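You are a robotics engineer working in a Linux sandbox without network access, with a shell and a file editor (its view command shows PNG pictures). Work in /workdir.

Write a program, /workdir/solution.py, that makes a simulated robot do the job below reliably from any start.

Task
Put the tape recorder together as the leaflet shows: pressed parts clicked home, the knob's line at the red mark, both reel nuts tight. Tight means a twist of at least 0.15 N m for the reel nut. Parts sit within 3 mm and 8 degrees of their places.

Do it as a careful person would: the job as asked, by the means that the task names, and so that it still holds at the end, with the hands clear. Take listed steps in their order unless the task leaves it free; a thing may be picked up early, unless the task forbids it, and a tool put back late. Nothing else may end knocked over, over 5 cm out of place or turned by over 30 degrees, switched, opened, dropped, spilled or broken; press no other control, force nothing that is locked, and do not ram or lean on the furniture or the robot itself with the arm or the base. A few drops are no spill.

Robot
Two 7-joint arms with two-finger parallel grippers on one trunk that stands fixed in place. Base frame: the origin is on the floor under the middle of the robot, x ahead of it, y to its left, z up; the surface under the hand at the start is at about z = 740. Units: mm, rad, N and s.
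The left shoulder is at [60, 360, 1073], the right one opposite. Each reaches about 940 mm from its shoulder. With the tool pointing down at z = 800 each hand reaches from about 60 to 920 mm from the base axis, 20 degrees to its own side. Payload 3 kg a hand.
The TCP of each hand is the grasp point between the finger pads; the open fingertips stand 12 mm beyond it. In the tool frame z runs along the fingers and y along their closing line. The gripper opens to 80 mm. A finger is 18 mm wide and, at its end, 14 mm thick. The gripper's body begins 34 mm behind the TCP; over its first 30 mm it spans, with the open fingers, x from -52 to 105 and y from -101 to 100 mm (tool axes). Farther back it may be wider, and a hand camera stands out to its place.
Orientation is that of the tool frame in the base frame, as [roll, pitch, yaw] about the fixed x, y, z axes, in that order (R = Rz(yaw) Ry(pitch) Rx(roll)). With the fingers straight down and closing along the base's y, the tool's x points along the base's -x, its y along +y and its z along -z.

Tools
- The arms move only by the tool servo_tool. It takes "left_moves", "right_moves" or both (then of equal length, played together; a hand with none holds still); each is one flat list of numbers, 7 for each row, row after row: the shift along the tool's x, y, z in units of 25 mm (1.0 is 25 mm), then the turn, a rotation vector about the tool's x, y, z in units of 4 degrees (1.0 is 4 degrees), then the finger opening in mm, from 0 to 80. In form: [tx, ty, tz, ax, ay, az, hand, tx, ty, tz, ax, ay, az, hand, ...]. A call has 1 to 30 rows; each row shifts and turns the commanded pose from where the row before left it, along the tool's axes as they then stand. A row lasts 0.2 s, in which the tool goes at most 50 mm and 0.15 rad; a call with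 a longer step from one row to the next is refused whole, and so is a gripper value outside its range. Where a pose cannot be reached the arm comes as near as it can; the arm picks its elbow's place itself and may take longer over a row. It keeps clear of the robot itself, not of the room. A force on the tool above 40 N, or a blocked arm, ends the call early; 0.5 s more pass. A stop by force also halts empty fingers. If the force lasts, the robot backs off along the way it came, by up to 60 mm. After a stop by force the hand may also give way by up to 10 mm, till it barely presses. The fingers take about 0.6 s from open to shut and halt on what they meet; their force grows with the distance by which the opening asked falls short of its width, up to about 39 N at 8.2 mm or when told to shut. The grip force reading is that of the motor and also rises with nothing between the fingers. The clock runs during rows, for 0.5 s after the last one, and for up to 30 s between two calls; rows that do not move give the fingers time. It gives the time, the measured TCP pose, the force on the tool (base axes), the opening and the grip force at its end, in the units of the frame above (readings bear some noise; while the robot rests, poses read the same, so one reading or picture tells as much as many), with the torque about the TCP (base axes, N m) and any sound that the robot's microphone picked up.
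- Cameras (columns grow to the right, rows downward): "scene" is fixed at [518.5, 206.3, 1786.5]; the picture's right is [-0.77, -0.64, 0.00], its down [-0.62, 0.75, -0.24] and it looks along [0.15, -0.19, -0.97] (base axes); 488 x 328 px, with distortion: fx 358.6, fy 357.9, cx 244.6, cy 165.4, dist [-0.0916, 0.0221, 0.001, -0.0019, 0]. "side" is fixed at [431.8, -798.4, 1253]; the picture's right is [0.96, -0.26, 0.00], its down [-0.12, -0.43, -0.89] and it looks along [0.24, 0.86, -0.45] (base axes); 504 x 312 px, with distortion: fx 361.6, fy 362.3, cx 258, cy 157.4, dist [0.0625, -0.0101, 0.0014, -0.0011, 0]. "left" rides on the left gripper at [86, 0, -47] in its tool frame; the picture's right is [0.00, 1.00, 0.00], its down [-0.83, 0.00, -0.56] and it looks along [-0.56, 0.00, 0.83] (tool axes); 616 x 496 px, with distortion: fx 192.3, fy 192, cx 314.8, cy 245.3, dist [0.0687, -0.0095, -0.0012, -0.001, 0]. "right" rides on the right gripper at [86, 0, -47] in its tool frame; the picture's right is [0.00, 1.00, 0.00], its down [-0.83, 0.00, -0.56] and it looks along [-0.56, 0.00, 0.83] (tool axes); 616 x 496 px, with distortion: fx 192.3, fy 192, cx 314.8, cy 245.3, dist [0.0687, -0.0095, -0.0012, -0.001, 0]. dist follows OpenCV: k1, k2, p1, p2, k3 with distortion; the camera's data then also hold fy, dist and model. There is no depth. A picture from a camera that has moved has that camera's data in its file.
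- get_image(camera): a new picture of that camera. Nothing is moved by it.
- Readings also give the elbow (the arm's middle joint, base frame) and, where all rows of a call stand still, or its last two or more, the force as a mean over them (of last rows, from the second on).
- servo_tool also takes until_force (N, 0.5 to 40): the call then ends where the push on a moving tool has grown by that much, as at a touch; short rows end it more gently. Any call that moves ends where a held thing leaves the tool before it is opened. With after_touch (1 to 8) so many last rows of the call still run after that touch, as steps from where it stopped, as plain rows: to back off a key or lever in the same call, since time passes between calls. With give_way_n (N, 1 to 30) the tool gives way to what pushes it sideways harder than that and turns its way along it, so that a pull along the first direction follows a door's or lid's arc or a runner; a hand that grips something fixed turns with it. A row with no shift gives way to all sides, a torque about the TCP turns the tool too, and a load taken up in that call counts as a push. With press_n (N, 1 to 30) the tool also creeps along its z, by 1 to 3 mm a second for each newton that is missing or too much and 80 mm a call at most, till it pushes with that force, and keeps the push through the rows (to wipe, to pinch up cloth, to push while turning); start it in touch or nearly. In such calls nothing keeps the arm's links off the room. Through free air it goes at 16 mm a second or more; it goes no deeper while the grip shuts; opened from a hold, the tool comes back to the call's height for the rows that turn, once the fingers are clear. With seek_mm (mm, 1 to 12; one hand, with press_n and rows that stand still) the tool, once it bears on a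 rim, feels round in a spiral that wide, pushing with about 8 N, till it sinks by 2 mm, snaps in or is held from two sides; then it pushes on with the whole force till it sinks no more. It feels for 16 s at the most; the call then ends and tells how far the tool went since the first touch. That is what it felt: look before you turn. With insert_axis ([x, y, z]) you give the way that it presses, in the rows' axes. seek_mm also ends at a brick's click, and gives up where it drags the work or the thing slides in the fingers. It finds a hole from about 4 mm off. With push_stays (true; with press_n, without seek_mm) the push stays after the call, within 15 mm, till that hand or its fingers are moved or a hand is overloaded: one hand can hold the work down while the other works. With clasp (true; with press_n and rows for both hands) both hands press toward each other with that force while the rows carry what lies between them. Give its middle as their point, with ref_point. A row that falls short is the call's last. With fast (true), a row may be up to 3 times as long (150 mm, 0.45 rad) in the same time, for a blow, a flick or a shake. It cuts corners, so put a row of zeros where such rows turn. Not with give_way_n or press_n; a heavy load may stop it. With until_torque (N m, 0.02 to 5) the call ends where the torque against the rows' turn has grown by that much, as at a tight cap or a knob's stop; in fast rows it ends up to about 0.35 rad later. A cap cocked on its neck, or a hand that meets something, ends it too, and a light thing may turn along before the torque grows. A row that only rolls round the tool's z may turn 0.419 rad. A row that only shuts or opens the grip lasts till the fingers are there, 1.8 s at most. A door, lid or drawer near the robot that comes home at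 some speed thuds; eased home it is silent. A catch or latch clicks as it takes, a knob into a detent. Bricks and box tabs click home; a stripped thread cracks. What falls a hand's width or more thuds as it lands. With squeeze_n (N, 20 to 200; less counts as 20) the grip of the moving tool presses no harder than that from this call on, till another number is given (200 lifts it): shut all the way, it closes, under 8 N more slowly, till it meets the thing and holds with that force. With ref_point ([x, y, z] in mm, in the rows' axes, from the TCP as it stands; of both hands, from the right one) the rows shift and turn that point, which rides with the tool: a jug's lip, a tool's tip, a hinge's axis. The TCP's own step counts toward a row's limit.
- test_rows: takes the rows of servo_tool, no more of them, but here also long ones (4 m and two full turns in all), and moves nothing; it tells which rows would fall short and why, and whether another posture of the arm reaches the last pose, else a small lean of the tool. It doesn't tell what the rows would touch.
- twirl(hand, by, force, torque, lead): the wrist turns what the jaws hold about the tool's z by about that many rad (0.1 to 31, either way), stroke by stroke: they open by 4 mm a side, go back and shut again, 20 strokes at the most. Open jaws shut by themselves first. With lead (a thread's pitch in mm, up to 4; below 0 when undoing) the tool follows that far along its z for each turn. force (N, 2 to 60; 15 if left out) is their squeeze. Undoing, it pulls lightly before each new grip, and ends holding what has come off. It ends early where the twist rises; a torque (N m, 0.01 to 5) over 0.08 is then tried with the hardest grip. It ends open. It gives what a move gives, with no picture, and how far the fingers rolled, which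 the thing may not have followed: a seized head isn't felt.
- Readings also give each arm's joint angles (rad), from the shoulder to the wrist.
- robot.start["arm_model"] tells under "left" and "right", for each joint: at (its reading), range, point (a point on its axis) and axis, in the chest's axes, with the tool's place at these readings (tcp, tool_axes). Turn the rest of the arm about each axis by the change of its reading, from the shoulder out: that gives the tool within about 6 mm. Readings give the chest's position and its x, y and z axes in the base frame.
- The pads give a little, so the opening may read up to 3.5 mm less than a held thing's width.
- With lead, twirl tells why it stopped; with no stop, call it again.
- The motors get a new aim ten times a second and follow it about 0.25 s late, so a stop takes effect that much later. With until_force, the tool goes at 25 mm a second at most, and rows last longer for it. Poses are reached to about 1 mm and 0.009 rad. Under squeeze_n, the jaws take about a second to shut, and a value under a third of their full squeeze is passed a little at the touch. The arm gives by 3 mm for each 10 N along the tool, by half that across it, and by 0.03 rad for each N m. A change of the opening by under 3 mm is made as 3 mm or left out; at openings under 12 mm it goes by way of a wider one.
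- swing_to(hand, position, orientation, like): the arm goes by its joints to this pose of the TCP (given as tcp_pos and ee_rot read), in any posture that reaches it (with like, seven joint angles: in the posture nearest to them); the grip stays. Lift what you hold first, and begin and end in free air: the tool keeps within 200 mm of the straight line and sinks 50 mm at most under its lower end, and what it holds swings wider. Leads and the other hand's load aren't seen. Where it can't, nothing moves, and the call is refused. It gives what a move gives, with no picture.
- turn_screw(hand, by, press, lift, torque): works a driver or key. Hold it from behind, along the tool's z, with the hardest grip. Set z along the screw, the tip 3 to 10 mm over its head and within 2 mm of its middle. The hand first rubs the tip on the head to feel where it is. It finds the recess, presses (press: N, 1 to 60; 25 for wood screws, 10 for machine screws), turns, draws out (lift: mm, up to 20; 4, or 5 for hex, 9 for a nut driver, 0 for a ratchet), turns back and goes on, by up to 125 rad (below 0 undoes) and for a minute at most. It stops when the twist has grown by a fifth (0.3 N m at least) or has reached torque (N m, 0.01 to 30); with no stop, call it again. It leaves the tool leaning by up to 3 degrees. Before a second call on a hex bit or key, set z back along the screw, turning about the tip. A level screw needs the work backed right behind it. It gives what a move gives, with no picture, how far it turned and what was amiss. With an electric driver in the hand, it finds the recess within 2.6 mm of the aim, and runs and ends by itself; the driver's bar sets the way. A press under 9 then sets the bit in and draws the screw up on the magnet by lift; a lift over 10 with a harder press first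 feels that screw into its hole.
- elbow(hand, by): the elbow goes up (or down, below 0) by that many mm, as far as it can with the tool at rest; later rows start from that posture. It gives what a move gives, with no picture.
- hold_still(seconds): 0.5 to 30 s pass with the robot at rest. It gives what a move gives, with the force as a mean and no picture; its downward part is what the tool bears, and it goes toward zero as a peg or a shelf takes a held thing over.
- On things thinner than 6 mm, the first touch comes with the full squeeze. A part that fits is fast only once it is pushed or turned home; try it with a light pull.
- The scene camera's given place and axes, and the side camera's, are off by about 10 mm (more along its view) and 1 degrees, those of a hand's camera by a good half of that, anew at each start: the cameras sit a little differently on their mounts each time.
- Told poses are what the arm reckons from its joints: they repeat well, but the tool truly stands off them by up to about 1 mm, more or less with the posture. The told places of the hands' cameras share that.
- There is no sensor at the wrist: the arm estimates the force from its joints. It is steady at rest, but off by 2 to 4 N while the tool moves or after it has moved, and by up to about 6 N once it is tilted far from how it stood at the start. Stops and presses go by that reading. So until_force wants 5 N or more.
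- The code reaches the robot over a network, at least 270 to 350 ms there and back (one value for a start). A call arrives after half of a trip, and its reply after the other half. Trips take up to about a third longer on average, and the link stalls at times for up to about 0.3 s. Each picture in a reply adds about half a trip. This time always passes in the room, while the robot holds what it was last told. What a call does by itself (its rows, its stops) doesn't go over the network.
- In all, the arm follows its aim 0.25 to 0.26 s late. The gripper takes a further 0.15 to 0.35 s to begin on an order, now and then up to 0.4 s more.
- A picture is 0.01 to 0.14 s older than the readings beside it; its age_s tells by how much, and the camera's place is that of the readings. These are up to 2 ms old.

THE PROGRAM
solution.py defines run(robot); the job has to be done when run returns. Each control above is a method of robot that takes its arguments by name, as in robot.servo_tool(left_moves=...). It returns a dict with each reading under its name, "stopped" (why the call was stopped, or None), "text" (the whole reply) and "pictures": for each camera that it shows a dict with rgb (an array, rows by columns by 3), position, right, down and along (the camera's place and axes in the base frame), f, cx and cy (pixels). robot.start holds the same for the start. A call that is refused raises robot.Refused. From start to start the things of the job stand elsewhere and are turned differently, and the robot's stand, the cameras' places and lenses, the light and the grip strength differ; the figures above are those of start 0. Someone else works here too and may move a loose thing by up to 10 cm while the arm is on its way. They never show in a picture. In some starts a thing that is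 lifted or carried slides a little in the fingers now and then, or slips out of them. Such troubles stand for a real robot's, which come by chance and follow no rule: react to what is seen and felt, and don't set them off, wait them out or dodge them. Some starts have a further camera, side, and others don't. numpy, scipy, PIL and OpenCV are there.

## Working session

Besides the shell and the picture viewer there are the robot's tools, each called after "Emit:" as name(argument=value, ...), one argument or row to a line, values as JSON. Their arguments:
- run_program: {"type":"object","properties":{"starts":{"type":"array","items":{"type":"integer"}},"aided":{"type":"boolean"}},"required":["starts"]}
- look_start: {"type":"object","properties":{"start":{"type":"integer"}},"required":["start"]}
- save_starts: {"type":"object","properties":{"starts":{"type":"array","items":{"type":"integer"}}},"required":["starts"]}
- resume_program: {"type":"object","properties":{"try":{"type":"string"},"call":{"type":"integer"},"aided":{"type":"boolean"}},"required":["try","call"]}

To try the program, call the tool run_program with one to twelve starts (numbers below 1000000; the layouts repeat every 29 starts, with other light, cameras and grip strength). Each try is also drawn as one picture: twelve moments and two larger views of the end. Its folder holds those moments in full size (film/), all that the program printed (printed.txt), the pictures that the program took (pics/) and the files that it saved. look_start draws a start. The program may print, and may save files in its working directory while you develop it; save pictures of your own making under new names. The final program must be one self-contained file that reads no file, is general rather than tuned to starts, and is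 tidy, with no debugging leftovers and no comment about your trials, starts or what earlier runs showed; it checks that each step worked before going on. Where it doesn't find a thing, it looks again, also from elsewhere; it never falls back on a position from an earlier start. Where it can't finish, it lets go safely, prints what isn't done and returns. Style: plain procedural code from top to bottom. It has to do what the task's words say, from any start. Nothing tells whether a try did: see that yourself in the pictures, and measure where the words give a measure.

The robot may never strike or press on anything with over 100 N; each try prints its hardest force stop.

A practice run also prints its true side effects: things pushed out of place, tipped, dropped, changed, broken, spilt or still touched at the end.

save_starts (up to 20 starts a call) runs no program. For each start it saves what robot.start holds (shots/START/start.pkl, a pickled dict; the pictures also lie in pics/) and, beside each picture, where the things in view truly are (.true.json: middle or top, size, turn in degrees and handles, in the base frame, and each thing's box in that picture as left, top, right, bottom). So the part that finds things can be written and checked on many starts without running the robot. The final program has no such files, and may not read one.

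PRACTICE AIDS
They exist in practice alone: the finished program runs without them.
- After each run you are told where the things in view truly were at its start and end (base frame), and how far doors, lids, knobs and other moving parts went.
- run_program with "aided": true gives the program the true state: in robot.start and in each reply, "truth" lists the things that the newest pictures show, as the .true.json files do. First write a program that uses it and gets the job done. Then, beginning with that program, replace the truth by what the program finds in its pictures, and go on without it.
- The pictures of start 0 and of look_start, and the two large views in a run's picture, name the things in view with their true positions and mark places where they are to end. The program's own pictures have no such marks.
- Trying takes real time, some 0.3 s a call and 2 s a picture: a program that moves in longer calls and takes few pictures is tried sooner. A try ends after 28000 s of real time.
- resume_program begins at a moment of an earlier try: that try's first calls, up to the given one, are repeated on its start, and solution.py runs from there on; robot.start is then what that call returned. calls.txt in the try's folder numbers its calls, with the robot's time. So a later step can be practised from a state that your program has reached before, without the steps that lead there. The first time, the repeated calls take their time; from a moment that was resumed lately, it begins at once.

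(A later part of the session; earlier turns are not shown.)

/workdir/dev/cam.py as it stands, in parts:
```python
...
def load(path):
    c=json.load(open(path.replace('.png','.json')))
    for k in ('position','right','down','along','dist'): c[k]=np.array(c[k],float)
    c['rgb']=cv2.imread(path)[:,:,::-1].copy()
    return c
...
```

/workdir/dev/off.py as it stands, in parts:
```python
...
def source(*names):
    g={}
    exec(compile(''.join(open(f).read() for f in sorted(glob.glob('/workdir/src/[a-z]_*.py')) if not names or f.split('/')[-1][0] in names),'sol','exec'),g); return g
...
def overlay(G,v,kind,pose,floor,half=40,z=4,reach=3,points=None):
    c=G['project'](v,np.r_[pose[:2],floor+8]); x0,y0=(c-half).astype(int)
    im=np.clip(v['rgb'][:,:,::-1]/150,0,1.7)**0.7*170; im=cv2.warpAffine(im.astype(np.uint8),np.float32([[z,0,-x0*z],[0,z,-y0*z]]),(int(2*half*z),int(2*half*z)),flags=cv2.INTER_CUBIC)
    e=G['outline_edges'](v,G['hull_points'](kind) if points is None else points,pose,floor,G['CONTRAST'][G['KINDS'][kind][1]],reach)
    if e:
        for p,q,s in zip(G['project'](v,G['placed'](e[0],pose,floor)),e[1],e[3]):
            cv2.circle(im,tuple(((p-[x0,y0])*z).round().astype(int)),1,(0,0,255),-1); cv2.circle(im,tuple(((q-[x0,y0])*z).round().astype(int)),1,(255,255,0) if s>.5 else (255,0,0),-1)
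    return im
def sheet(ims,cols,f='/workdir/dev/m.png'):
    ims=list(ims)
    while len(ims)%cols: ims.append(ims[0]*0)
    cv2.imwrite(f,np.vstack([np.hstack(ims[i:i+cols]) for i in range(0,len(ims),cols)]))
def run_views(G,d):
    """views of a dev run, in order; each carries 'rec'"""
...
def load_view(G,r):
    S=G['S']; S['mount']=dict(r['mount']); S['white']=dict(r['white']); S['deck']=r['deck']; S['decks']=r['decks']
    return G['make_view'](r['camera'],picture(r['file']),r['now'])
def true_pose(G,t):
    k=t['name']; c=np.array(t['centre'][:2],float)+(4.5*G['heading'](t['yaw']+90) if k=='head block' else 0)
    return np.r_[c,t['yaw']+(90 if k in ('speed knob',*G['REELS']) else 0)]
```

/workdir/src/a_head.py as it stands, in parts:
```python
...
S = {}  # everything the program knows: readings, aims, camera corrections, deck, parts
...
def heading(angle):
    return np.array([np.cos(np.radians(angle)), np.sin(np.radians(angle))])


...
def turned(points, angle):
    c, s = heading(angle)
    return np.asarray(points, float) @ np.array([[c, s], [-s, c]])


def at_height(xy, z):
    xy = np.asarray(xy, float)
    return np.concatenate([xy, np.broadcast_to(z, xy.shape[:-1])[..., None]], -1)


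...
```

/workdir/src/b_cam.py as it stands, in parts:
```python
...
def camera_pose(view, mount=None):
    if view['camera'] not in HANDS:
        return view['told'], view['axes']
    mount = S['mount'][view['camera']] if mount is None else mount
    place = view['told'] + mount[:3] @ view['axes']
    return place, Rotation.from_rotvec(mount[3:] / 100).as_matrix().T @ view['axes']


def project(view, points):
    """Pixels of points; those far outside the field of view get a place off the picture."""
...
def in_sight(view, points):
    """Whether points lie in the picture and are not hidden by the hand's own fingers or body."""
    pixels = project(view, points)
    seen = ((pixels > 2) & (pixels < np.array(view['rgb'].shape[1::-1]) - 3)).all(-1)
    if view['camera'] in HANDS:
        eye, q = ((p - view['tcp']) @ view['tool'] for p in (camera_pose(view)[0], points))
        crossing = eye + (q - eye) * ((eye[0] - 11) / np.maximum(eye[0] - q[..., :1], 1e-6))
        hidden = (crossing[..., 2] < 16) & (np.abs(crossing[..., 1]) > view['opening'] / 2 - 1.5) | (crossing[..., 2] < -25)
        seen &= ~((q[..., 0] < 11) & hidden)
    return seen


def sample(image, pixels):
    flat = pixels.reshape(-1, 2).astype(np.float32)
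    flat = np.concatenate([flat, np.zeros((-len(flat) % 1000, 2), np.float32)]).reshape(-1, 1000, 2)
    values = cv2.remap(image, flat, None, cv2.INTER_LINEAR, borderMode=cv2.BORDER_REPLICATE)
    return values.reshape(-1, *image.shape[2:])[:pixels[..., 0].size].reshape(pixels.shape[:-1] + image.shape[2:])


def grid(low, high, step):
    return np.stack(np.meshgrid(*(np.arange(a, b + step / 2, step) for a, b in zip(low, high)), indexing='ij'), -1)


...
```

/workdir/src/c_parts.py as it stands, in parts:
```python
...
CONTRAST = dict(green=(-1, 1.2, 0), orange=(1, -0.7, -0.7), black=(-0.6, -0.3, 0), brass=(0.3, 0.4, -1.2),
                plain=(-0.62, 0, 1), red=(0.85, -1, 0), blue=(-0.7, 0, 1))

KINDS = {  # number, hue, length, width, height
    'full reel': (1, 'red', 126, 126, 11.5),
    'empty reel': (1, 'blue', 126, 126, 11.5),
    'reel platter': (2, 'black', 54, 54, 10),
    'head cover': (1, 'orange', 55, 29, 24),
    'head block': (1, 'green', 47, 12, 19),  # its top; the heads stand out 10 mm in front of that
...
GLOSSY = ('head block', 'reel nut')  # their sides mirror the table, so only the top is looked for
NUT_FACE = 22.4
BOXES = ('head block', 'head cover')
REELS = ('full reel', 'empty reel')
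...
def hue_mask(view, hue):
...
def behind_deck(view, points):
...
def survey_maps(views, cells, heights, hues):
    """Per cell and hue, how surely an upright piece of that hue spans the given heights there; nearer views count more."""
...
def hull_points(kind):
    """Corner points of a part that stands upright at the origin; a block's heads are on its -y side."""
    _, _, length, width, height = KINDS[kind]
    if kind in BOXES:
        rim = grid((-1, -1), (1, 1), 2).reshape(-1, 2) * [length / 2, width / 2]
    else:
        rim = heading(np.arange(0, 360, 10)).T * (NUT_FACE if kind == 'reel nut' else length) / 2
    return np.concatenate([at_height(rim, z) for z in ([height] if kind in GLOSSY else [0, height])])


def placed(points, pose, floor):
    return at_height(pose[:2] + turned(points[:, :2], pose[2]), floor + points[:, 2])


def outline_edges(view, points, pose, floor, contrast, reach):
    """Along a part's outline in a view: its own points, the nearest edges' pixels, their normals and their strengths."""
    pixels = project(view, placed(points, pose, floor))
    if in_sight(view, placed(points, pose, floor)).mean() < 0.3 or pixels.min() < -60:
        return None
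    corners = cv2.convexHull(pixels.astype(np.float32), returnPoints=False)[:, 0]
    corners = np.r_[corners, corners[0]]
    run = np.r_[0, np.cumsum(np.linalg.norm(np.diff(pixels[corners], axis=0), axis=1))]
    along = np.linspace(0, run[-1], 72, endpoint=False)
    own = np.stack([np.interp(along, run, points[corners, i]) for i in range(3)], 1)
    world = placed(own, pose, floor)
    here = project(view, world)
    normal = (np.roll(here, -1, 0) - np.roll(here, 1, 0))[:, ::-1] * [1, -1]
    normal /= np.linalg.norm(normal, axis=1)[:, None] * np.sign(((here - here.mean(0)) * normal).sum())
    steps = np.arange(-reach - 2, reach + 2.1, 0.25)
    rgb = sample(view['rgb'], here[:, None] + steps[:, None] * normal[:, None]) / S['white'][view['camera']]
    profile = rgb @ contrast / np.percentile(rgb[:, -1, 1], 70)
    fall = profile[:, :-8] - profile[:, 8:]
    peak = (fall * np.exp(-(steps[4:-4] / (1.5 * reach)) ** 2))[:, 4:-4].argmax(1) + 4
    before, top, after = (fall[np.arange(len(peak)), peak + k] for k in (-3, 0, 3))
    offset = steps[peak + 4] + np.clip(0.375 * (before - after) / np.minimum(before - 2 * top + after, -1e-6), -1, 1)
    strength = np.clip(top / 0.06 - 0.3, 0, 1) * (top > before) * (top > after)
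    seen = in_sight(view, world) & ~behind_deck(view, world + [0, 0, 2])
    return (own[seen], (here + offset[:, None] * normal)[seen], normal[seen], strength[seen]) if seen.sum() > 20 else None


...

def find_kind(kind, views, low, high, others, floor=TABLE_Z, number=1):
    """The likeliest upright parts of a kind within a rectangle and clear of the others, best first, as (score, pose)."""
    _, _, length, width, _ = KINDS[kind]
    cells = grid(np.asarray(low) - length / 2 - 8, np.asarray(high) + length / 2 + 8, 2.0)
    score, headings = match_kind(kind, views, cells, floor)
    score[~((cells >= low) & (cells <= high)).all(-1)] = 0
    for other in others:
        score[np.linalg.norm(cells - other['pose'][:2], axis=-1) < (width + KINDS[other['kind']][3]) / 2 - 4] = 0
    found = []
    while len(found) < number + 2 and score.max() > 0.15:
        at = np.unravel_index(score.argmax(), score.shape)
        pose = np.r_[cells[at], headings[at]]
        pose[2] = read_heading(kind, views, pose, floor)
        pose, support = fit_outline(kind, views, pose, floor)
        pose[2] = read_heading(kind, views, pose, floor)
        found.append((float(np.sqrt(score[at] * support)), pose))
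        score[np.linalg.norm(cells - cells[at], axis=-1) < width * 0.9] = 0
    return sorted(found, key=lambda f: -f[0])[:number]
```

```bash
cd /workdir; cat > dev/v4.py <<'EOF'
from off import *
# usage: v4.py cols half zoom run:t:kind ...
G=source(); ims=[]; cols,half,z=int(sys.argv[1]),int(sys.argv[2]),float(sys.argv[3])
for a in sys.argv[4:]:
    d,ts,kind=a.split(':'); kind=[k for k in G['KINDS'] if kind in k][0]
    R=run_views(G,'/workdir/runs/'+d)
    for t in map(float,ts.split(',')):
        r=min(R,key=lambda r:abs(r['t']-t)); v=load_view(G,r)
        T=min([x for x in r['truth'] if x['name']==kind],key=lambda x:np.hypot(*(v['tcp'][:2]-x['centre'][:2])))
        p=true_pose(G,T); print(d,t,r['file'][-13:],v['tcp'],p,T['centre'][2],T['tilt'],v['opening'])
        ims.append(overlay(G,v,kind,p,T['centre'][2]-(9 if kind=='head block' else G['KINDS'][kind][4]/2),half=half,z=z))
sheet(ims,cols)
EOF
cd dev; python v4.py 4 60 2.6 019_start1:804,818:nut 019_start1:200,213,591,630:cap 019_start1:377:block 019_start1:136,153,412:knob; cp m.png m0.png;  python v4.py 3 190 1.1 019_start1:736,752,763:full 019_start1:772,785,800:empty
```

```text
019_start1 804.0 /471_left.png [674.6 248.9 781.6] [674. 248. 142.] 748.0 0 37.4
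019_start1 818.0 /478_left.png [675.1 248.4 781.2] [674. 248. 142.] 748.0 0 37.2
019_start1 200.0 /119_left.png [710.2 283.5 782. ] [710. 283. -78.] 746.0 0 25.2
019_start1 213.0 /126_left.png [639.8 198.2 930.3] [710. 283. -78.] 746.0 0 79.9
019_start1 591.0 /341_left.png [716.5 287.1 781.1] [710. 283. -78.] 746.0 0 24.7
019_start1 630.0 /366_left.png [657.  147.3 876.9] [ 657.  146. -137.] 833.0 0 25.2
019_start1 377.0 209_right.png [653.6  39.7 860.6] [654.5  40.  -90. ] 822.0 0 58.6
019_start1 136.0 076_right.png [ 697.5 -168.   781.4] [ 698. -167.  183.] 748.0 0 32.6
019_start1 153.0 090_right.png [ 654.6 -222.2  782.1] [ 656. -222.  232.] 748.0 0 32.9
019_start1 412.0 231_right.png [623.9 105.  864.4] [624. 106.  -8.] 822.0 0 32.6
019_start1 736.0 430_right.png [ 782.9 -239.9  781.3] [ 838. -261.   -1.] 746.0 0 15.4
019_start1 752.0 440_right.png [693.7 121.1 871.3] [749. 100.   7.] 864.0 0 8.4
019_start1 763.0 446_right.png [694.1 121.3 871.2] [750. 100.   7.] 828.0 0 15.4
019_start1 772.0 /450_left.png [742.5 268.1 781. ] [799. 283.  16.] 746.0 0 15.6
019_start1 785.0 /459_left.png [692.  -42.3 871.4] [750. -45.  -5.] 863.0 0 6.2
019_start1 800.0 /469_left.png [692.4 -41.5 868.9] [751. -44.  -6.] 828.0 0 15.6
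```

View /workdir/dev/m0.png

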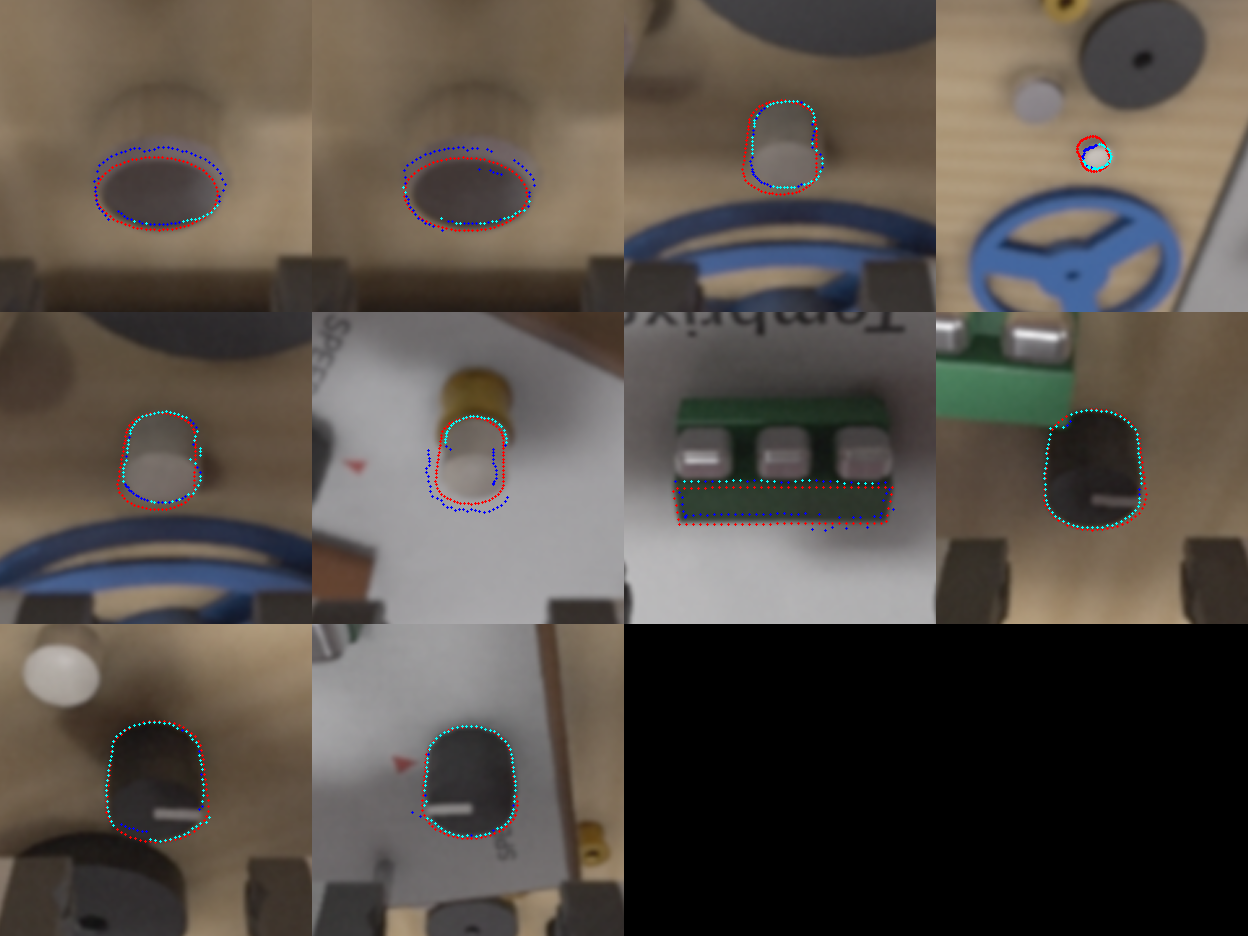

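View /workdir/dev/m.png

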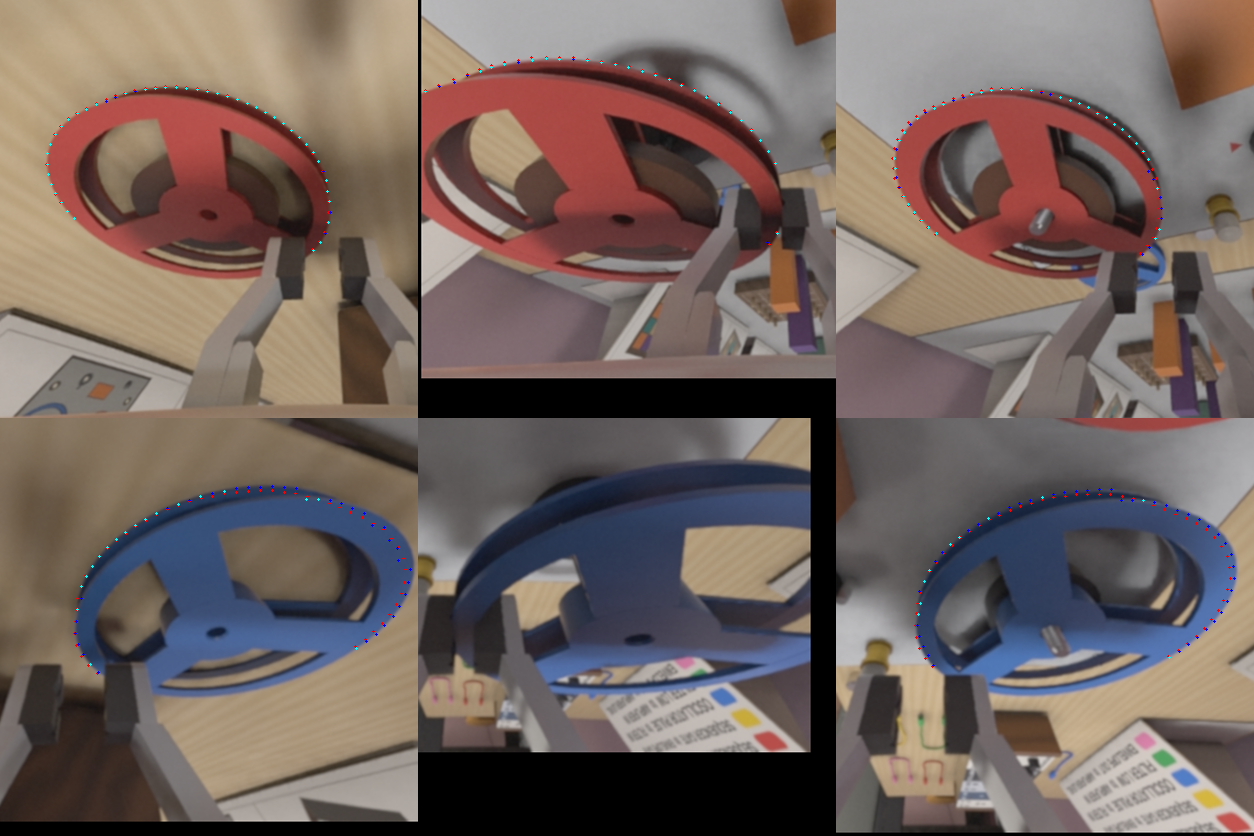

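```bash
cd /workdir; awk '/^847 keep 13/{f=1} f' runs/019_start3/log.txt | cut -c1-210 | head -64; sed -n '/^339 keep 1/,/^377 keep 2/p' runs/019_start1/log.txt | cut -c1-220; python -c "
import pickle,numpy as np
np.set_printoptions(precision=1,suppress=True)
for k,(m,d) in pickle.load(open('dev/cal017.pkl','rb')).items(): print(k,m)"
```

```text
847 keep 13
847 mount empty reel left [780. 249.   6.] yaw -84 -90 28
   . 852.3  r p[471.6, -400.3, 989.5] F[0.6, -1.0, -1.2] w15.4
   . 856.9  l p[721.5, 242.3, 781.9] F[-0.6, -1.2, -0.3] w15.0
857 confirm empty reel 0.49 [ 0.1 -0.3  2.8] TRUTH err [0.4 1.3] 3.5 tilt 0 z 746.0
   . 858.5  l p[722.6, 240.6, 780.0] F[-1.1, -2.5, 0.7] w15.0
   . 860.7 {'until_force': 10} l p[722.4, 239.9, 755.3] F[0.1, -2.1, 2.0] w15.0
   . 861.8  l p[722.6, 239.9, 755.6] F[0.2, -2.0, 2.0] w15.0
   . 862.8  l p[721.5, 239.2, 755.7] F[-0.8, -2.4, 1.6] w15.0
   . 863.8 {'until_force': 10} l p[721.7, 239.6, 753.4] F[0.1, -1.8, 1.7] w15.0
   . 865.2  l p[721.7, 239.6, 753.5] F[0.3, -1.8, 1.4] w6.2
865 took empty reel miss [-0.4 -0.  -0.2] w 6.2
   . 870.1  l p[693.8, -58.3, 871.6] F[-1.5, -3.0, -0.1] w6.2
870 confirm empty reel 0.35 [-0.5 -1.8 -5.5] TRUTH err [0.3 1.7] 0.3 tilt 0 z 864.0
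   . 871.7  l p[693.7, -58.5, 871.6] F[-1.4, -2.9, 0.0] w6.2
   . 873.2  l p[693.8, -58.4, 861.0] F[-1.9, -3.5, -1.1] w6.2
873 aimed empty reel [-0.1  0.1  0.5]
   . 875.4 {'until_force': 6} l p[694.4, -58.5, 855.7] F[0.6, -2.9, 0.8] w6.4 stopped in row 7 (left hand): the force on the tool changed by as much as was asked; the commanded pose now lies on the row's line, 
875 touch empty reel 20.2 [0.6, -2.9, 0.8]
   . 877.2 {'press_n': 8} l p[694.9, -59.2, 854.6] F[-2.3, -2.1, 7.3] w6.4
   . 883.3 {'press_n': 9, 'seek_mm': 4} l p[693.9, -58.6, 834.5] F[-1.0, -2.0, 0.9] w6.4 the left tool went since the first touch: [-1.1, 0.6, -19.9] stopped in row 5 (left hand): it sank and bears again, or is
883 pressed empty reel -1.0 False
   . 884.7  l p[693.7, -58.8, 833.5] F[-0.6, -3.1, 1.5] w15.4
   . 886.1  l p[694.4, -57.8, 869.8] F[-1.1, -3.5, -1.3] w15.4
886 confirm empty reel 0.55 [ 0.5  0.5 -0. ] TRUTH err [0.9 1.6] 3.8 tilt 0 z 828.0
886 keep 14
886 mount reel nut left [674. 303.  -0.] yaw -30 -60 15
   . 891.2  l p[675.4, 302.7, 781.0] F[-3.8, -2.3, -1.0] w37.4
891 confirm reel nut 0.79 [1.  0.2 0. ] TRUTH err [0.5 0. ] 0.0 tilt 0 z 748.0
   . 892.7  l p[675.9, 303.4, 779.1] F[-3.6, -1.2, -0.3] w37.4
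   . 895.0 {'until_force': 10} l p[676.2, 303.4, 754.4] F[-0.4, -2.2, 1.8] w37.4
   . 896.0  l p[675.6, 302.6, 754.6] F[0.6, -2.2, 0.6] w37.4
   . 897.0  l p[675.5, 302.7, 754.5] F[0.5, -2.3, 0.7] w37.4
   . 898.0 {'until_force': 10} l p[675.1, 302.9, 753.4] F[0.3, -3.5, 1.7] w37.4
   . 899.5  l p[675.2, 302.9, 753.6] F[0.6, -3.4, 1.7] w25.1
900 took reel nut miss [-0.3 -0.1 -0.1] w 25.1
   . 904.0  l p[752.9, 85.1, 871.0] F[-0.6, -1.2, -1.5] w25.1
904 deck check [0.57 0.21]
   . 905.5  l p[753.8, 85.7, 871.2] F[-0.9, -3.1, -3.1] w25.1
   . 906.9  l p[753.9, 85.6, 860.3] F[-1.1, -1.9, -0.4] w25.1
   . 907.9  l p[753.2, 84.8, 860.5] F[-1.8, -1.9, -0.9] w25.1
   . 909.0  l p[753.2, 84.8, 860.4] F[-1.7, -1.8, -0.7] w25.1
909 aimed reel nut [-0.1 -0.5 -0.2]
   . 910.9 {'until_force': 6} l p[753.2, 84.9, 854.6] F[-1.2, 0.1, 2.4] w25.1 stopped in row 6 (left hand): the force on the tool changed by as much as was asked; the commanded pose now lies on the row's line, 
911 touch reel nut 7.5 [-1.2, 0.1, 2.4]
   . 975.7  l p[752.8, 85.1, 851.6] F[-1.3, -2.9, -1.0] w39.4 fingers rolled: 18.675 strokes: 7
976 twirl 4.5
   . 1039.4  l p[752.7, 85.5, 850.3] F[-0.1, -2.8, -0.5] w40.3 fingers rolled: 15.708 strokes: 6
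1039 twirl 3.2
   . 1075.7  l p[752.5, 85.9, 849.6] F[-0.7, -3.9, -0.2] w39.6 fingers rolled: 3.997 strokes: 4 stopped: the twist at the wrist rose to the torque asked for
1076 twirl 2.5
   . 1077.2  l p[752.5, 85.9, 849.6] F[-0.5, -3.9, -0.2] w36.5
   . 1078.7  l p[752.7, 86.1, 886.0] F[-2.6, -2.3, -2.2] w36.5
1079 confirm reel nut 0.15 [-1.4  2.9  0. ] TRUTH err [-1.5  3. ] 0.0 tilt 0 z 841.0
1079 keep 15
1079 mount reel nut right [ 708. -278.    0.] yaw 70 70 35
   . 1082.9  l p[468.7, 398.9, 989.9] F[-1.2, -5.0, -0.7] w36.5
   . 1087.1  r p[707.4, -279.0, 780.7] F[-0.2, -0.8, -2.2] w37.4
1087 confirm reel nut 0.03 [0.4 0.2 0. ] TRUTH err [-1.  1.] 0.0 tilt 0 z 748.0
   . 1090.9  r p[688.7, -231.8, 919.9] F[0.2, 0.1, -1.2] w80.1
   . 1095.8  r p[756.9, -285.6, 919.9] F[0.4, 0.5, -1.6] w80.1
1096 again reel nut 0.91 [ 708.8 -278.9    0. ] TRUTH err [-0.2  0.1] 0.0 tilt 0 z 748.0
1096 mount reel nut right [ 709. -279.    0.] yaw 70 70 35
   . 1101.1  r p[708.6, -279.5, 780.7] F[0.0, -0.1, -1.6] w37.4
339 keep 1
339 mount head block right [ 727. -197.   -0.] yaw 90 1 7
   . 346.1  r p[727.0, -197.0, 781.4] F[-0.4, 1.0, 0.1] w58.8
346 confirm head block 0.75 [ 1.8 -0.4  1.1] TRUTH err [ 0.2 -0.5] 1.0 tilt 0 z 749.0
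   . 347.6  r p[729.3, -197.3, 779.2] F[-0.8, 0.6, 1.7] w58.8
   . 349.8 {'until_force': 10} r p[728.8, -197.4, 755.2] F[-1.6, 1.9, 1.1] w58.8
   . 350.8  r p[728.8, -197.4, 755.3] F[-1.7, 2.0, 1.1] w58.8
   . 351.9  r p[729.0, -196.3, 755.2] F[-2.1, 0.0, 2.0] w58.8
   . 352.9 {'until_force': 10} r p[730.1, -196.7, 753.8] F[-1.5, 0.0, 0.9] w58.8
   . 354.6  r p[729.3, -196.5, 753.1] F[-1.6, 1.2, 1.1] w47.5
355 took head block miss [ 0.1  0.5 -0.6] w 47.5
   . 360.7  r p[653.8, 40.1, 847.5] F[-0.9, -0.3, 0.4] w47.5
361 deck check [-0.18  0.36]
   . 362.2  r p[653.9, 40.1, 847.4] F[-0.9, 0.4, 1.0] w47.5
   . 363.6  r p[654.6, 40.0, 836.4] F[-1.0, 0.7, 1.4] w47.5
364 aimed head block [ 0.2 -0.2 -0.2]
   . 365.4 {'until_force': 6} r p[654.5, 39.9, 832.5] F[0.0, 0.1, -1.0] w47.5 stopped in row 5 (right hand): the force on the tool changed by as much as was asked; the commanded pose now lies on the row's line, as far al
365 touch head block 7.4 [0.0, 0.1, -1.0]
   . 367.3 {'press_n': 8} r p[654.5, 40.0, 826.4] F[-0.5, -1.3, 7.3] w47.5
   . 369.1 {'press_n': 13} r p[654.5, 40.2, 826.3] F[-1.8, -1.9, 12.7] w47.5
   . 370.9 {'press_n': 18} r p[654.7, 40.4, 826.2] F[-4.2, -3.6, 18.5] w47.5
   . 372.7 {'press_n': 24} r p[654.7, 39.9, 825.4] F[-5.3, -5.1, 22.9] w47.5 heard: snap
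373 pressed head block 0.3 True
   . 374.1  r p[654.7, 39.9, 825.4] F[2.8, 1.0, 2.3] w47.5
   . 375.9  r p[654.7, 39.8, 825.3] F[-1.5, -1.1, 0.8] w58.6
   . 377.4  r p[653.6, 39.7, 860.6] F[-1.0, 0.0, -0.7] w58.6
377 confirm head block 0.35 [-1.   0.7 -1.6] TRUTH err [-0.8  1.1] -1.0 tilt 0 z 822.0
377 keep 2
/workdir/runs/017_start1 {'left': array([  4.7, -10.2,  17.2,  -0.5,   0.7,  -0.5]), 'right': array([-1.2, -3.2,  1.4,  0.9,  0.2,  0.5])}
/workdir/runs/017_start10 {'left': array([ 2.1,  5.9, -1.6,  0.4, -1.7, -0.4]), 'right': array([ 0.5,  2.1, -0.3, -0.6, -0.1, -0.4])}
/workdir/runs/017_start19 {'left': array([ 1.7,  2.5, -0.8, -0.3, -0.4,  0.5]), 'right': array([ 0.6,  1.1, -8.6, -0.2, -0.5, -0.2])}
/workdir/runs/017_start21 {'left': array([ 1.6, -2.8, -0.1, -1. ,  0. ,  1.4]), 'right': array([-1.3,  2.7, -3.2,  0.2,  0.2, -0.6])}
/workdir/runs/017_start22 {'left': array([ 0.6, -0.1,  7.7, -0.7,  0.7,  0.5]), 'right': array([ 3.2,  0.5, -3.4, -1. , -0.1, -0.5])}
/workdir/runs/017_start25 {'left': array([-7.2, -1.1, 13.4, -0.2, -0.4, -0.2]), 'right': array([ 5.3,  1.2,  2.9,  0.1,  0.1, -0.3])}
/workdir/runs/017_start26 {'left': array([ 2.1,  3.1,  1.3,  1.4,  0.7, -0.2]), 'right': array([-5.4,  1.8,  2.6,  0.8,  0.8, -0.1])}
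/workdir/runs/017_start27 {'left': array([ 3.4, -1.6, -3.7, -0.2,  0.2,  0. ]), 'right': array([ -1.4,   4.3, -10.6,  -0.2,  -0.1,  -0.1])}
/workdir/runs/017_start3 {'left': array([ 0.4,  2.2, -1.5, -1.1, -0.9,  0.4]), 'right': array([-0.8,  6.1, -4.2, -0.3, -0.4, -1.4])}
/workdir/runs/017_start5 {'left': array([ 2.3,  3.1,  0. , -0.3,  0.9,  1.1]), 'right': array([-7.2,  5.5,  1.4, -1.1,  0.9,  0. ])}
/workdir/runs/017_start7 {'left': array([-1.8,  6.1,  1.8, -0.7, -0.7,  0.6]), 'right': array([ 1. , -2.3,  4.5,  0.4,  0.8, -0.3])}
/workdir/runs/017_start8 {'left': array([ 2.1,  1.9,  2.5, -0.7,  0.2, -1.1]), 'right': array([ 0. ,  2.3, -3.2, -0.5, -1.7,  0.4])}
```

```bash
cd /workdir; python - <<'EOF'
s=open('src/b_cam.py').read()
old=s[s.index("        hidden = (crossing[..., 2] < 16)"):s.index("        seen &= ~((q[..., 0] < 11) & hidden)")]
new='''        aside, ahead = np.abs(crossing[..., 1]) - view['opening'] / 2, crossing[..., 2]
        hidden = (ahead < 16) & (aside > -1.5) & (aside < 20 + 1.3 * np.maximum(-3 - ahead, 0)) | (ahead < -25)
'''
s=s.replace(old,new); open('src/b_cam.py','w').write(s)

s=open('src/c_parts.py').read()
a=s.index('def outline_edges('); b=s.index('def find_kind(')
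s=s[:a]+'''def pixels_per_mm(view, point):
    place, axes = camera_pose(view)
    return view['K'][0, 0] / max((point - place) @ axes[2], 50)


def outline_edges(view, points, pose, floor, contrast, reach):
    """Along a part's outline in a view: its own points, the nearest edges' pixels, their normals per mm and their strengths."""
    pixels = project(view, placed(points, pose, floor))
    if in_sight(view, placed(points, pose, floor)).mean() < 0.3 or pixels.min() < -200:
        return None
    corners = cv2.convexHull(pixels.astype(np.float32), returnPoints=False)[:, 0]
    corners = np.r_[corners, corners[0]]
    run = np.r_[0, np.cumsum(np.linalg.norm(np.diff(pixels[corners], axis=0), axis=1))]
    along = np.linspace(0, run[-1], 72, endpoint=False)
    own = np.stack([np.interp(along, run, points[corners, i]) for i in range(3)], 1)
    world = placed(own, pose, floor)
    here = project(view, world)
    normal = (np.roll(here, -1, 0) - np.roll(here, 1, 0))[:, ::-1] * [1, -1]
    normal /= np.linalg.norm(normal, axis=1)[:, None] * np.sign(((here - here.mean(0)) * normal).sum())
    zoom = np.clip(0.8 * pixels_per_mm(view, world.mean(0)), 1, 2)
    steps = np.arange(-reach - 2, reach + 2.1, 0.25)
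    rgb = sample(view['rgb'], here[:, None] + zoom * steps[:, None] * normal[:, None]) / S['white'][view['camera']]
    profile = rgb @ contrast / np.percentile(rgb[:, -1, 1], 70)
    fall = profile[:, :-8] - profile[:, 8:]
    peak = (fall * np.exp(-(steps[4:-4] / (1.5 * reach)) ** 2))[:, 4:-4].argmax(1) + 4
    before, top, after = (fall[np.arange(len(peak)), peak + k] for k in (-3, 0, 3))
    offset = steps[peak + 4] + np.clip(0.375 * (before - after) / np.minimum(before - 2 * top + after, -1e-6), -1, 1)
    strength = np.clip(top / 0.06 - 0.3, 0, 1) * (top > before) * (top > after)
    seen = in_sight(view, world) & ~behind_deck(view, world + [0, 0, 2])
    edges = own, here + zoom * offset[:, None] * normal, normal / zoom, strength
    return [e[seen] for e in edges] if seen.sum() > 20 else None


def fit_outline(kind, views, pose, floor, reaches=(5, 3, 2)):
    """Moves a pose till the part's outline lies on the edges in the views; also gives the share of the outline that does."""
    points, contrast = hull_points(kind), CONTRAST[KINDS[kind][1]]
    views = sorted(views, key=lambda v: np.linalg.norm(v['told'] - [*pose[:2], floor]))
    for reach in reaches:
        edges = [(v, *e) for v in views if (e := outline_edges(v, points, pose, floor, contrast, reach))][:4]
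        if not edges:
            return pose.copy(), 0.0
        views, strength = [e[0] for e in edges], np.concatenate([e[4] for e in edges])

        def misses(x):
            # x[3] is the width by which blur seems to swell or shrink the outline
            return np.concatenate([((project(v, placed(own, x, floor)) - at) * normal).sum(1) + x[3] for v, own, at, normal, _ in edges])

        start = np.r_[pose, 0]
        stiffness = [0.05, 0.05, 0.02 if kind in BOXES else 10, 1.5]
        x = least_squares(lambda x: np.r_[misses(x) * strength, (x - start) * stiffness], start, loss='cauchy', f_scale=reach / 4).x
        pose = x[:3]
    return pose, float(np.mean(strength * (np.abs(misses(x * [1, 1, 1, 0.5])) < 1.2)))


def spoke_heading(kind, views, centre, floor):
    cells = centre + np.arange(40, 50)[:, None, None] * heading(np.arange(360)).T
    maps = survey_maps(views, cells, [floor + 1, floor + KINDS[kind][4]], {KINDS[kind][1]})
    values, seen = maps[KINDS[kind][1]].mean(0), (maps['weight'] > 0.01).all(0)
    folded = (values * seen).reshape(3, 120).sum(0) / np.maximum(seen.reshape(3, 120).sum(0), 1)
    return np.degrees(np.angle(folded @ np.exp(3j * np.radians(np.arange(120))))) / 3


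def line_heading(views, centre, floor):
    """The heading of the pale line on the knob's top: the bar that matches it best, wherever it may start."""
    z = floor + KINDS['speed knob'][4]
    views = [v for v in views if in_sight(v, at_height(centre, z))]
    view = min(views, key=lambda v: np.linalg.norm(v['told'] - at_height(centre, z)))

    def contrast(angles, shifts):
        bar = grid((2, -2.2), (8.5, 2.2), 0.55)[:, [0, 4, 8]]
        spots = np.array([[centre + turned(bar + [0, shift], angle) for shift in shifts] for angle in angles])
        shade = sample(hue_mask(view, 'dark'), project(view, at_height(spots, z)))
        return (np.exp(-shade) @ [-0.5, 1, -0.5]).mean(-1)

    rough = np.arange(0, 360, 5)[contrast(np.arange(0, 360, 5), [0]).argmax()]
    angles, shifts = rough + np.arange(-20, 20.1, 0.5), np.arange(-1.5, 1.6, 0.1)
    scores = contrast(angles, shifts)
    return angles[(scores / scores.max() - (shifts * 0.1 * SHIFT) ** 2).max(1).argmax()]
SHIFT=1

def read_heading(kind, views, pose, floor):
    """The heading of a reel's spoke, of the knob's line, or of the block's length with its heads on the right."""
    if kind in REELS:
        return spoke_heading(kind, views, pose[:2], floor)
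    if kind == 'speed knob':
        return line_heading(views, pose[:2], floor)
    if kind == 'head block':
        spots = pose[:2] + turned(grid((-20, -10), (20, 10), 2)[:, [0, -1]], pose[2])
        maps = survey_maps(views, spots, [floor + KINDS[kind][4] - 3], {'plain', 'dark'})
        chrome = maps['plain'].mean(0) + 3 * maps['dark'].std(0)
        return pose[2] + (180 if chrome[1] > chrome[0] else 0)
    return pose[2]


'''+s[b:]
open('src/c_parts.py','w').write(s)
EOF
cat > dev/v5.py <<'EOF'
from off import *
G=source(); rng=np.random.default_rng(0); res={}
only=[a[1:] for a in sys.argv[1:] if a[0]=='+']
for a in sys.argv[1:]:
    if '=' in a: exec(a,G)
for d in [a for a in sys.argv[1:] if a[0]=='0']:
    R=run_views(G,'/workdir/runs/'+d); seen=set()
    for r in R:
        if not r['white'] or not r['truth']: continue
        key=(tuple(np.round(np.array(r['now'][r['camera']+'_tcp_pos'])/8)),round(r['now'][r['camera']+'_grip_width']/5))
        if key in seen: continue
        seen.add(key); v=None
        for t in r['truth']:
            k=t['name']; tc=np.array(r['now'][r['camera']+'_tcp_pos'])
            if k not in G['KINDS'] or t['tilt']>5 or np.hypot(*(tc[:2]-t['centre'][:2]))>(75 if 'reel' in k[-4:] else 20) or tc[2]-t['centre'][2]<25 or tc[2]-t['centre'][2]>60: continue
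            if only and not any(o in k for o in only): continue
            v=v or load_view(G,r)
            p=true_pose(G,t); floor=t['centre'][2]-(9 if k=='head block' else G['KINDS'][k][4]/2)
            if abs(floor-740)<3: floor=740
            elif any(u['name'] in G['KINDS'] and u is not t and np.hypot(*(p[:2]-u['centre'][:2]))<9 and u['centre'][2]>t['centre'][2] for u in r['truth']): continue
            q,s=G['fit_outline'](k,[v],p+rng.normal(size=3)*[1.5,1.5,2],floor,(6,3,2))
            q[2]=G['read_heading'](k,[v],q,floor); e=q-p; e[2]=G['wrap'](e[2],0,120 if k in G['REELS'] else 360) if k in G['KEYED'] else 0
            neg=[G['fit_outline'](k,[v],p+np.r_[40*G['heading'](a),0],floor,(6,3,2))[1] for a in (0,90,180,270)]
            ex=G['turned'](e[:2],-G['bearing'](-v['tool'][:,0]))
            res.setdefault((k,'table' if floor==740 else 'deck'),[]).append((s,*ex,e[2],max(neg),d[-2:],int(r['t'])))
for k,x in sorted(res.items()):
    a=np.array([y[:5] for y in x]); print(k,len(x),'support',np.sort(a[:,0])[:6],'negmax %.2f'%a[:,4].max(),'err mean',a[:,1:3].mean(0),'max',np.abs(a[:,1:3]).max(0), 'ang '+str(a[:,3].round().astype(int)) if k[0] in G['KEYED'] else '','worst',min(x)[5:])
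EOF
cd dev; time python v5.py 018_start1 018_start3 019_start1 019_start3
```

```text
('empty reel', 'deck') 2 support [0.25 0.88] negmax 0.17 err mean [-0.55  2.23] max [1.26 3.5 ] ang [1 1] worst ('t3', 886)
('empty reel', 'table') 2 support [0.94 0.95] negmax 0.12 err mean [-1.41  1.1 ] max [1.54 1.7 ] ang [1 1] worst ('t3', 856)
('full reel', 'deck') 2 support [0.9  0.95] negmax 0.16 err mean [-0.16  1.09] max [0.87 1.51] ang [3 4] worst ('t3', 847)
('full reel', 'table') 4 support [0.75 0.97 0.98 0.98] negmax 0.15 err mean [-0.17  0.64] max [1.04 1.21] ang [4 2 3 3] worst ('t3', 797)
('guide roller', 'deck') 4 support [0.81 0.86 0.96 0.97] negmax 0.41 err mean [0.39 0.69] max [0.53 1.36]  worst ('t1', 551)
('guide roller', 'table') 10 support [0.79 0.84 0.89 0.89 0.9  0.9 ] negmax 0.34 err mean [-0.29  0.33] max [1.17 1.18]  worst ('t3', 186)
('head block', 'deck') 2 support [0.4  0.73] negmax 0.36 err mean [-2.02  0.77] max [2.14 1.62] ang [-1 -1] worst ('t1', 377)
('head block', 'table') 5 support [0.81 0.89 0.94 0.96 1.  ] negmax 0.28 err mean [-0.73 -0.08] max [1.37 0.92] ang [0 0 0 0 0] worst ('t1', 113)
('head cover', 'deck') 2 support [1. 1.] negmax 0.38 err mean [ 0.24 -0.19] max [0.31 0.39] ang [0 0] worst ('t3', 502)
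('head cover', 'table') 5 support [0.96 0.97 1.   1.   1.  ] negmax 0.32 err mean [-0.09  0.02] max [0.43 0.38] ang [0 0 0 0 0] worst ('t3', 73)
('pinch roller', 'deck') 2 support [0.94 0.99] negmax 0.27 err mean [0.22 0.49] max [0.3  0.81]  worst ('t1', 485)
('pinch roller', 'table') 6 support [0.93 0.98 1.   1.   1.   1.  ] negmax 0.38 err mean [0.3  0.36] max [0.99 0.99]  worst ('t1', 460)
('reel nut', 'deck') 1 support [0.42] negmax 0.45 err mean [-2.46  0.6 ] max [2.46 0.6 ]  worst ('t3', 1078)
('reel nut', 'table') 4 support [0.19 0.24 0.65 0.82] negmax 0.24 err mean [-2.57  0.62] max [4.16 0.94]  worst ('t3', 1101)
('reel platter', 'deck') 4 support [0.95 0.96 0.96 0.96] negmax 0.17 err mean [-0.02  0.52] max [0.85 0.83]  worst ('t3', 759)
('reel platter', 'table') 15 support [0.9  0.92 0.92 0.93 0.93 0.96] negmax 0.34 err mean [0.24 0.49] max [1.18 1.21]  worst ('t3', 710)
('roller cap', 'deck') 6 support [0.36 0.53 0.69 0.69 0.84 0.91] negmax 0.32 err mean [-0.57  0.36] max [0.97 0.97]  worst ('t1', 630)
('roller cap', 'table') 10 support [0.49 0.72 0.78 0.79 0.83 0.83] negmax 0.24 err mean [-0.52  0.39] max [1.7  1.13]  worst ('t3', 254)
('speed knob', 'deck') 2 support [0.92 0.97] negmax 0.47 err mean [-0.84  0.07] max [1.08 0.19] ang [-2 -1] worst ('t3', 463)
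('speed knob', 'table') 9 support [0.83 0.85 0.93 0.93 0.94 0.94] negmax 0.55 err mean [-0.62  0.08] max [2.1  1.44] ang [-1  0  1  1 -3  2 -1  1  0] worst ('t1', 201)
real	0m11.321s
user	0m10.952s
sys	0m0.317s
```

```bash
cd /workdir/dev; cat > v6.py <<'EOF'
from off import *
G=source(); ims=[]
for d,t,kind in (('019_start1',804,'reel nut'),('019_start3',891,'reel nut'),('019_start3',1087,'reel nut'),('019_start3',1079,'reel nut'),('019_start1',814,'reel nut'),('019_start3',282,'reel nut')):
    R=run_views(G,'/workdir/runs/'+d); r=min(R,key=lambda r:abs(r['t']-t)); v=load_view(G,r)
    T=min([x for x in r['truth'] if x['name']==kind],key=lambda x:np.hypot(*(v['tcp'][:2]-x['centre'][:2])))
    p=true_pose(G,T); fl=T['centre'][2]-8
    c=G['project'](v,np.r_[p[:2],fl+10]); half=22*G['pixels_per_mm'](v,np.r_[p[:2],fl+10]); z=100/half
    M=np.float32([[z,0,-(c[0]-half)*z],[0,z,-(c[1]-half)*z]])
    im=cv2.warpAffine(v['rgb']/G['S']['white'][v['camera']],M,(200,200),flags=cv2.INTER_CUBIC)
    lg=np.log(im); a=np.clip(im[:,:,::-1]**0.7*200,0,255); b=np.clip(200+(lg[...,2]-lg[...,0])*300,0,255)[...,None].repeat(3,2)
    a=a.astype(np.uint8).copy(); b=b.astype(np.uint8).copy(); b2=b.copy()
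    for rr,zz in ((11.2,16),(13,14.2),(13,0)):
        for q in G['project'](v,G['at_height'](p[:2]+rr*G['heading'](np.arange(0,360,15)).T,fl+zz)): cv2.circle(b2,tuple((M@[*q,1]).round().astype(int)),1,(0,0,255),-1)
    ims.append(np.vstack([a,b,b2]))
sheet(ims,6)
EOF
python v6.py
```

```text
(no output)
```

View /workdir/dev/m.png

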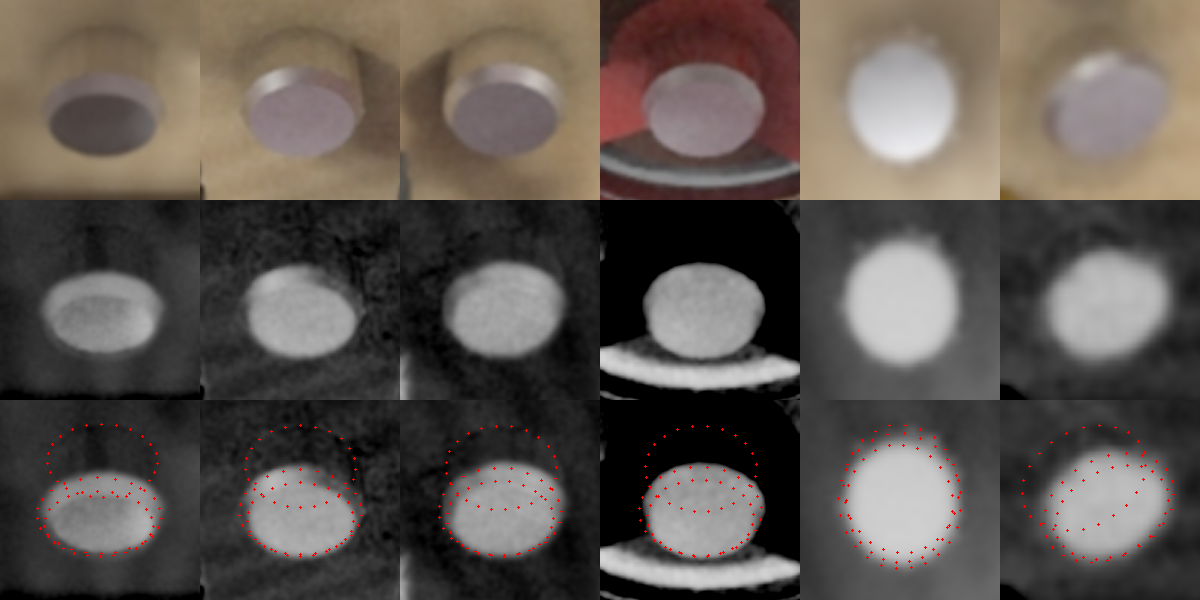

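```bash
cd /workdir; python - <<'EOF'
s=open('src/c_parts.py').read()
s=s.replace("plain=(-0.62, 0, 1)","plain=(-0.6, 0, 0.6)")
s=s.replace("def outline_edges(view, points, pose, floor, contrast, reach):","def outline_edges(view, points, pose, floor, hue, reach):")
s=s.replace("    profile = rgb @ contrast / np.percentile(rgb[:, -1, 1], 70)\n","    profile = rgb @ CONTRAST[hue] / (rgb[..., 1] if hue == 'plain' else np.percentile(rgb[:, -1, 1], 70))\n")
s=s.replace("points, contrast = hull_points(kind), CONTRAST[KINDS[kind][1]]","points, hue = hull_points(kind), KINDS[kind][1]")
s=s.replace("outline_edges(v, points, pose, floor, contrast, reach)","outline_edges(v, points, pose, floor, hue, reach)")
old=s[s.index("    if kind in BOXES:\n        rim = grid"):s.index("def placed(")]
new='''    if kind in BOXES:
        rim = grid((-1, -1), (1, 1), 2).reshape(-1, 2) * [length / 2, width / 2]
    else:
        rim = heading(np.arange(0, 360, 10)).T * length / 2
    if kind == 'reel nut':
        return np.concatenate([at_height(rim * NUT_FACE / length, height), at_height(rim * NR, height - NZ)])
    return np.concatenate([at_height(rim, z) for z in ([height] if kind in GLOSSY else [CZ if kind=='roller cap' else 0, height])])
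NR=0.95;NZ=2.2;CZ=0

'''
s=s.replace(old,new)
open('src/c_parts.py','w').write(s)
s=open('dev/off.py').read()
s=s.replace("G['CONTRAST'][G['KINDS'][kind][1]],reach","G['KINDS'][kind][1],reach"); open('dev/off.py','w').write(s)
EOF
cd dev; for a in "CZ=0" "CZ=5" "CZ=11"; do echo $a; python v5.py 018_start1 018_start3 019_start1 019_start3 +nut +cap $a; done; cat v2.py v2s.py
```

```text
CZ=0
('reel nut', 'deck') 1 support [0.89] negmax 0.53 err mean [-0.9   0.62] max [0.9  0.62]  worst ('t3', 1078)
('reel nut', 'table') 4 support [0.79 0.9  0.93 1.  ] negmax 0.24 err mean [-1.22  0.6 ] max [1.75 0.9 ]  worst ('t3', 891)
('roller cap', 'deck') 6 support [0.07 0.14 0.39 0.41 0.47 0.84] negmax 0.29 err mean [-1.12 -0.54] max [2.84 4.93]  worst ('t1', 583)
('roller cap', 'table') 10 support [0.64 0.69 0.71 0.73 0.83 0.88] negmax 0.23 err mean [-0.39  0.36] max [1.65 1.01]  worst ('t1', 184)
CZ=5
('reel nut', 'deck') 1 support [0.89] negmax 0.53 err mean [-0.9   0.62] max [0.9  0.62]  worst ('t3', 1078)
('reel nut', 'table') 4 support [0.79 0.9  0.93 1.  ] negmax 0.24 err mean [-1.22  0.6 ] max [1.75 0.9 ]  worst ('t3', 891)
('roller cap', 'deck') 6 support [0.08 0.16 0.23 0.46 0.52 0.71] negmax 0.30 err mean [-6.24 -0.31] max [15.75  4.46]  worst ('t1', 583)
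('roller cap', 'table') 10 support [0.63 0.65 0.71 0.71 0.77 0.78] negmax 0.27 err mean [-1.71  0.4 ] max [4.42 1.29]  worst ('t1', 639)
CZ=11
('reel nut', 'deck') 1 support [0.89] negmax 0.53 err mean [-0.9   0.62] max [0.9  0.62]  worst ('t3', 1078)
('reel nut', 'table') 4 support [0.79 0.9  0.93 1.  ] negmax 0.24 err mean [-1.22  0.6 ] max [1.75 0.9 ]  worst ('t3', 891)
('roller cap', 'deck') 6 support [0.06 0.07 0.07 0.09 0.15 0.45] negmax 0.35 err mean [-5.85 -2.28] max [10.12  4.75]  worst ('t3', 697)
('roller cap', 'table') 10 support [0.73 0.74 0.75 0.8  0.82 0.83] negmax 0.50 err mean [-1.21  0.43] max [2.82 1.33]  worst ('t1', 184)
from off import *
G=source('a','b','c'); S=G['S']; out={}
for d in sorted(glob.glob('/workdir/runs/017_*'))[int(sys.argv[1]):int(sys.argv[2])]:
    V,T,ds=calibrated(G,d); views=V['left']+V['right']; t0=time.time(); y=S['deck'][1]; parts=[]
    for k,spec in G['KINDS'].items():
        c=G['find_kind'](k,views,(500,y-420),(960,y+420),parts,number=spec[0]); tr=[t for t in T if t['name']==k]
        parts+=[dict(kind=k,pose=f[1]) for f in c[:spec[0]]]
        for i,f in enumerate(c):
            t=min(tr,key=lambda t:np.hypot(*(f[1][:2]-t['centre'][:2]))); e=f[1]-[*t['centre'][:2],t['yaw']]
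            if k=='head block': e[:2]-=4.5*G['heading'](t['yaw']+90)
            e[2]=G['wrap'](e[2]-(90 if k in('speed knob',*G['REELS']) else 0),0,{'head cover':180,'full reel':120,'empty reel':120}.get(k,360))
            out.setdefault(k,[]).append((d.split('start')[1],i<spec[0],np.hypot(*e[:2])<6,f[0],f[2],f[3],f[4],*e))
        if len(c)<spec[0]: print('missing',d,k)
pickle.dump(out,open(f'cand{sys.argv[1]}.pkl','wb'))
from off import *
a=pickle.load(open('cand0.pkl','rb'));b=pickle.load(open('cand6.pkl','rb'))
for k in a:
    r=a[k]+b[k]; t=np.array([x[3:] for x in r if x[2]],float); f=np.array([x[3:] for x in r if not x[2]] or [[0]*7],float)
    print('%-13s'%k,len(t),'wrong',[x[0] for x in r if x[1] and not x[2]],'true min',t[:,:3].min(0),'med',np.median(t[:,:4],0),'false max',f[:,:3].max(0),'err',np.abs(t[:,4:]).max(0), 'rms',np.sqrt((t[:,4:]**2).mean(0)))
```

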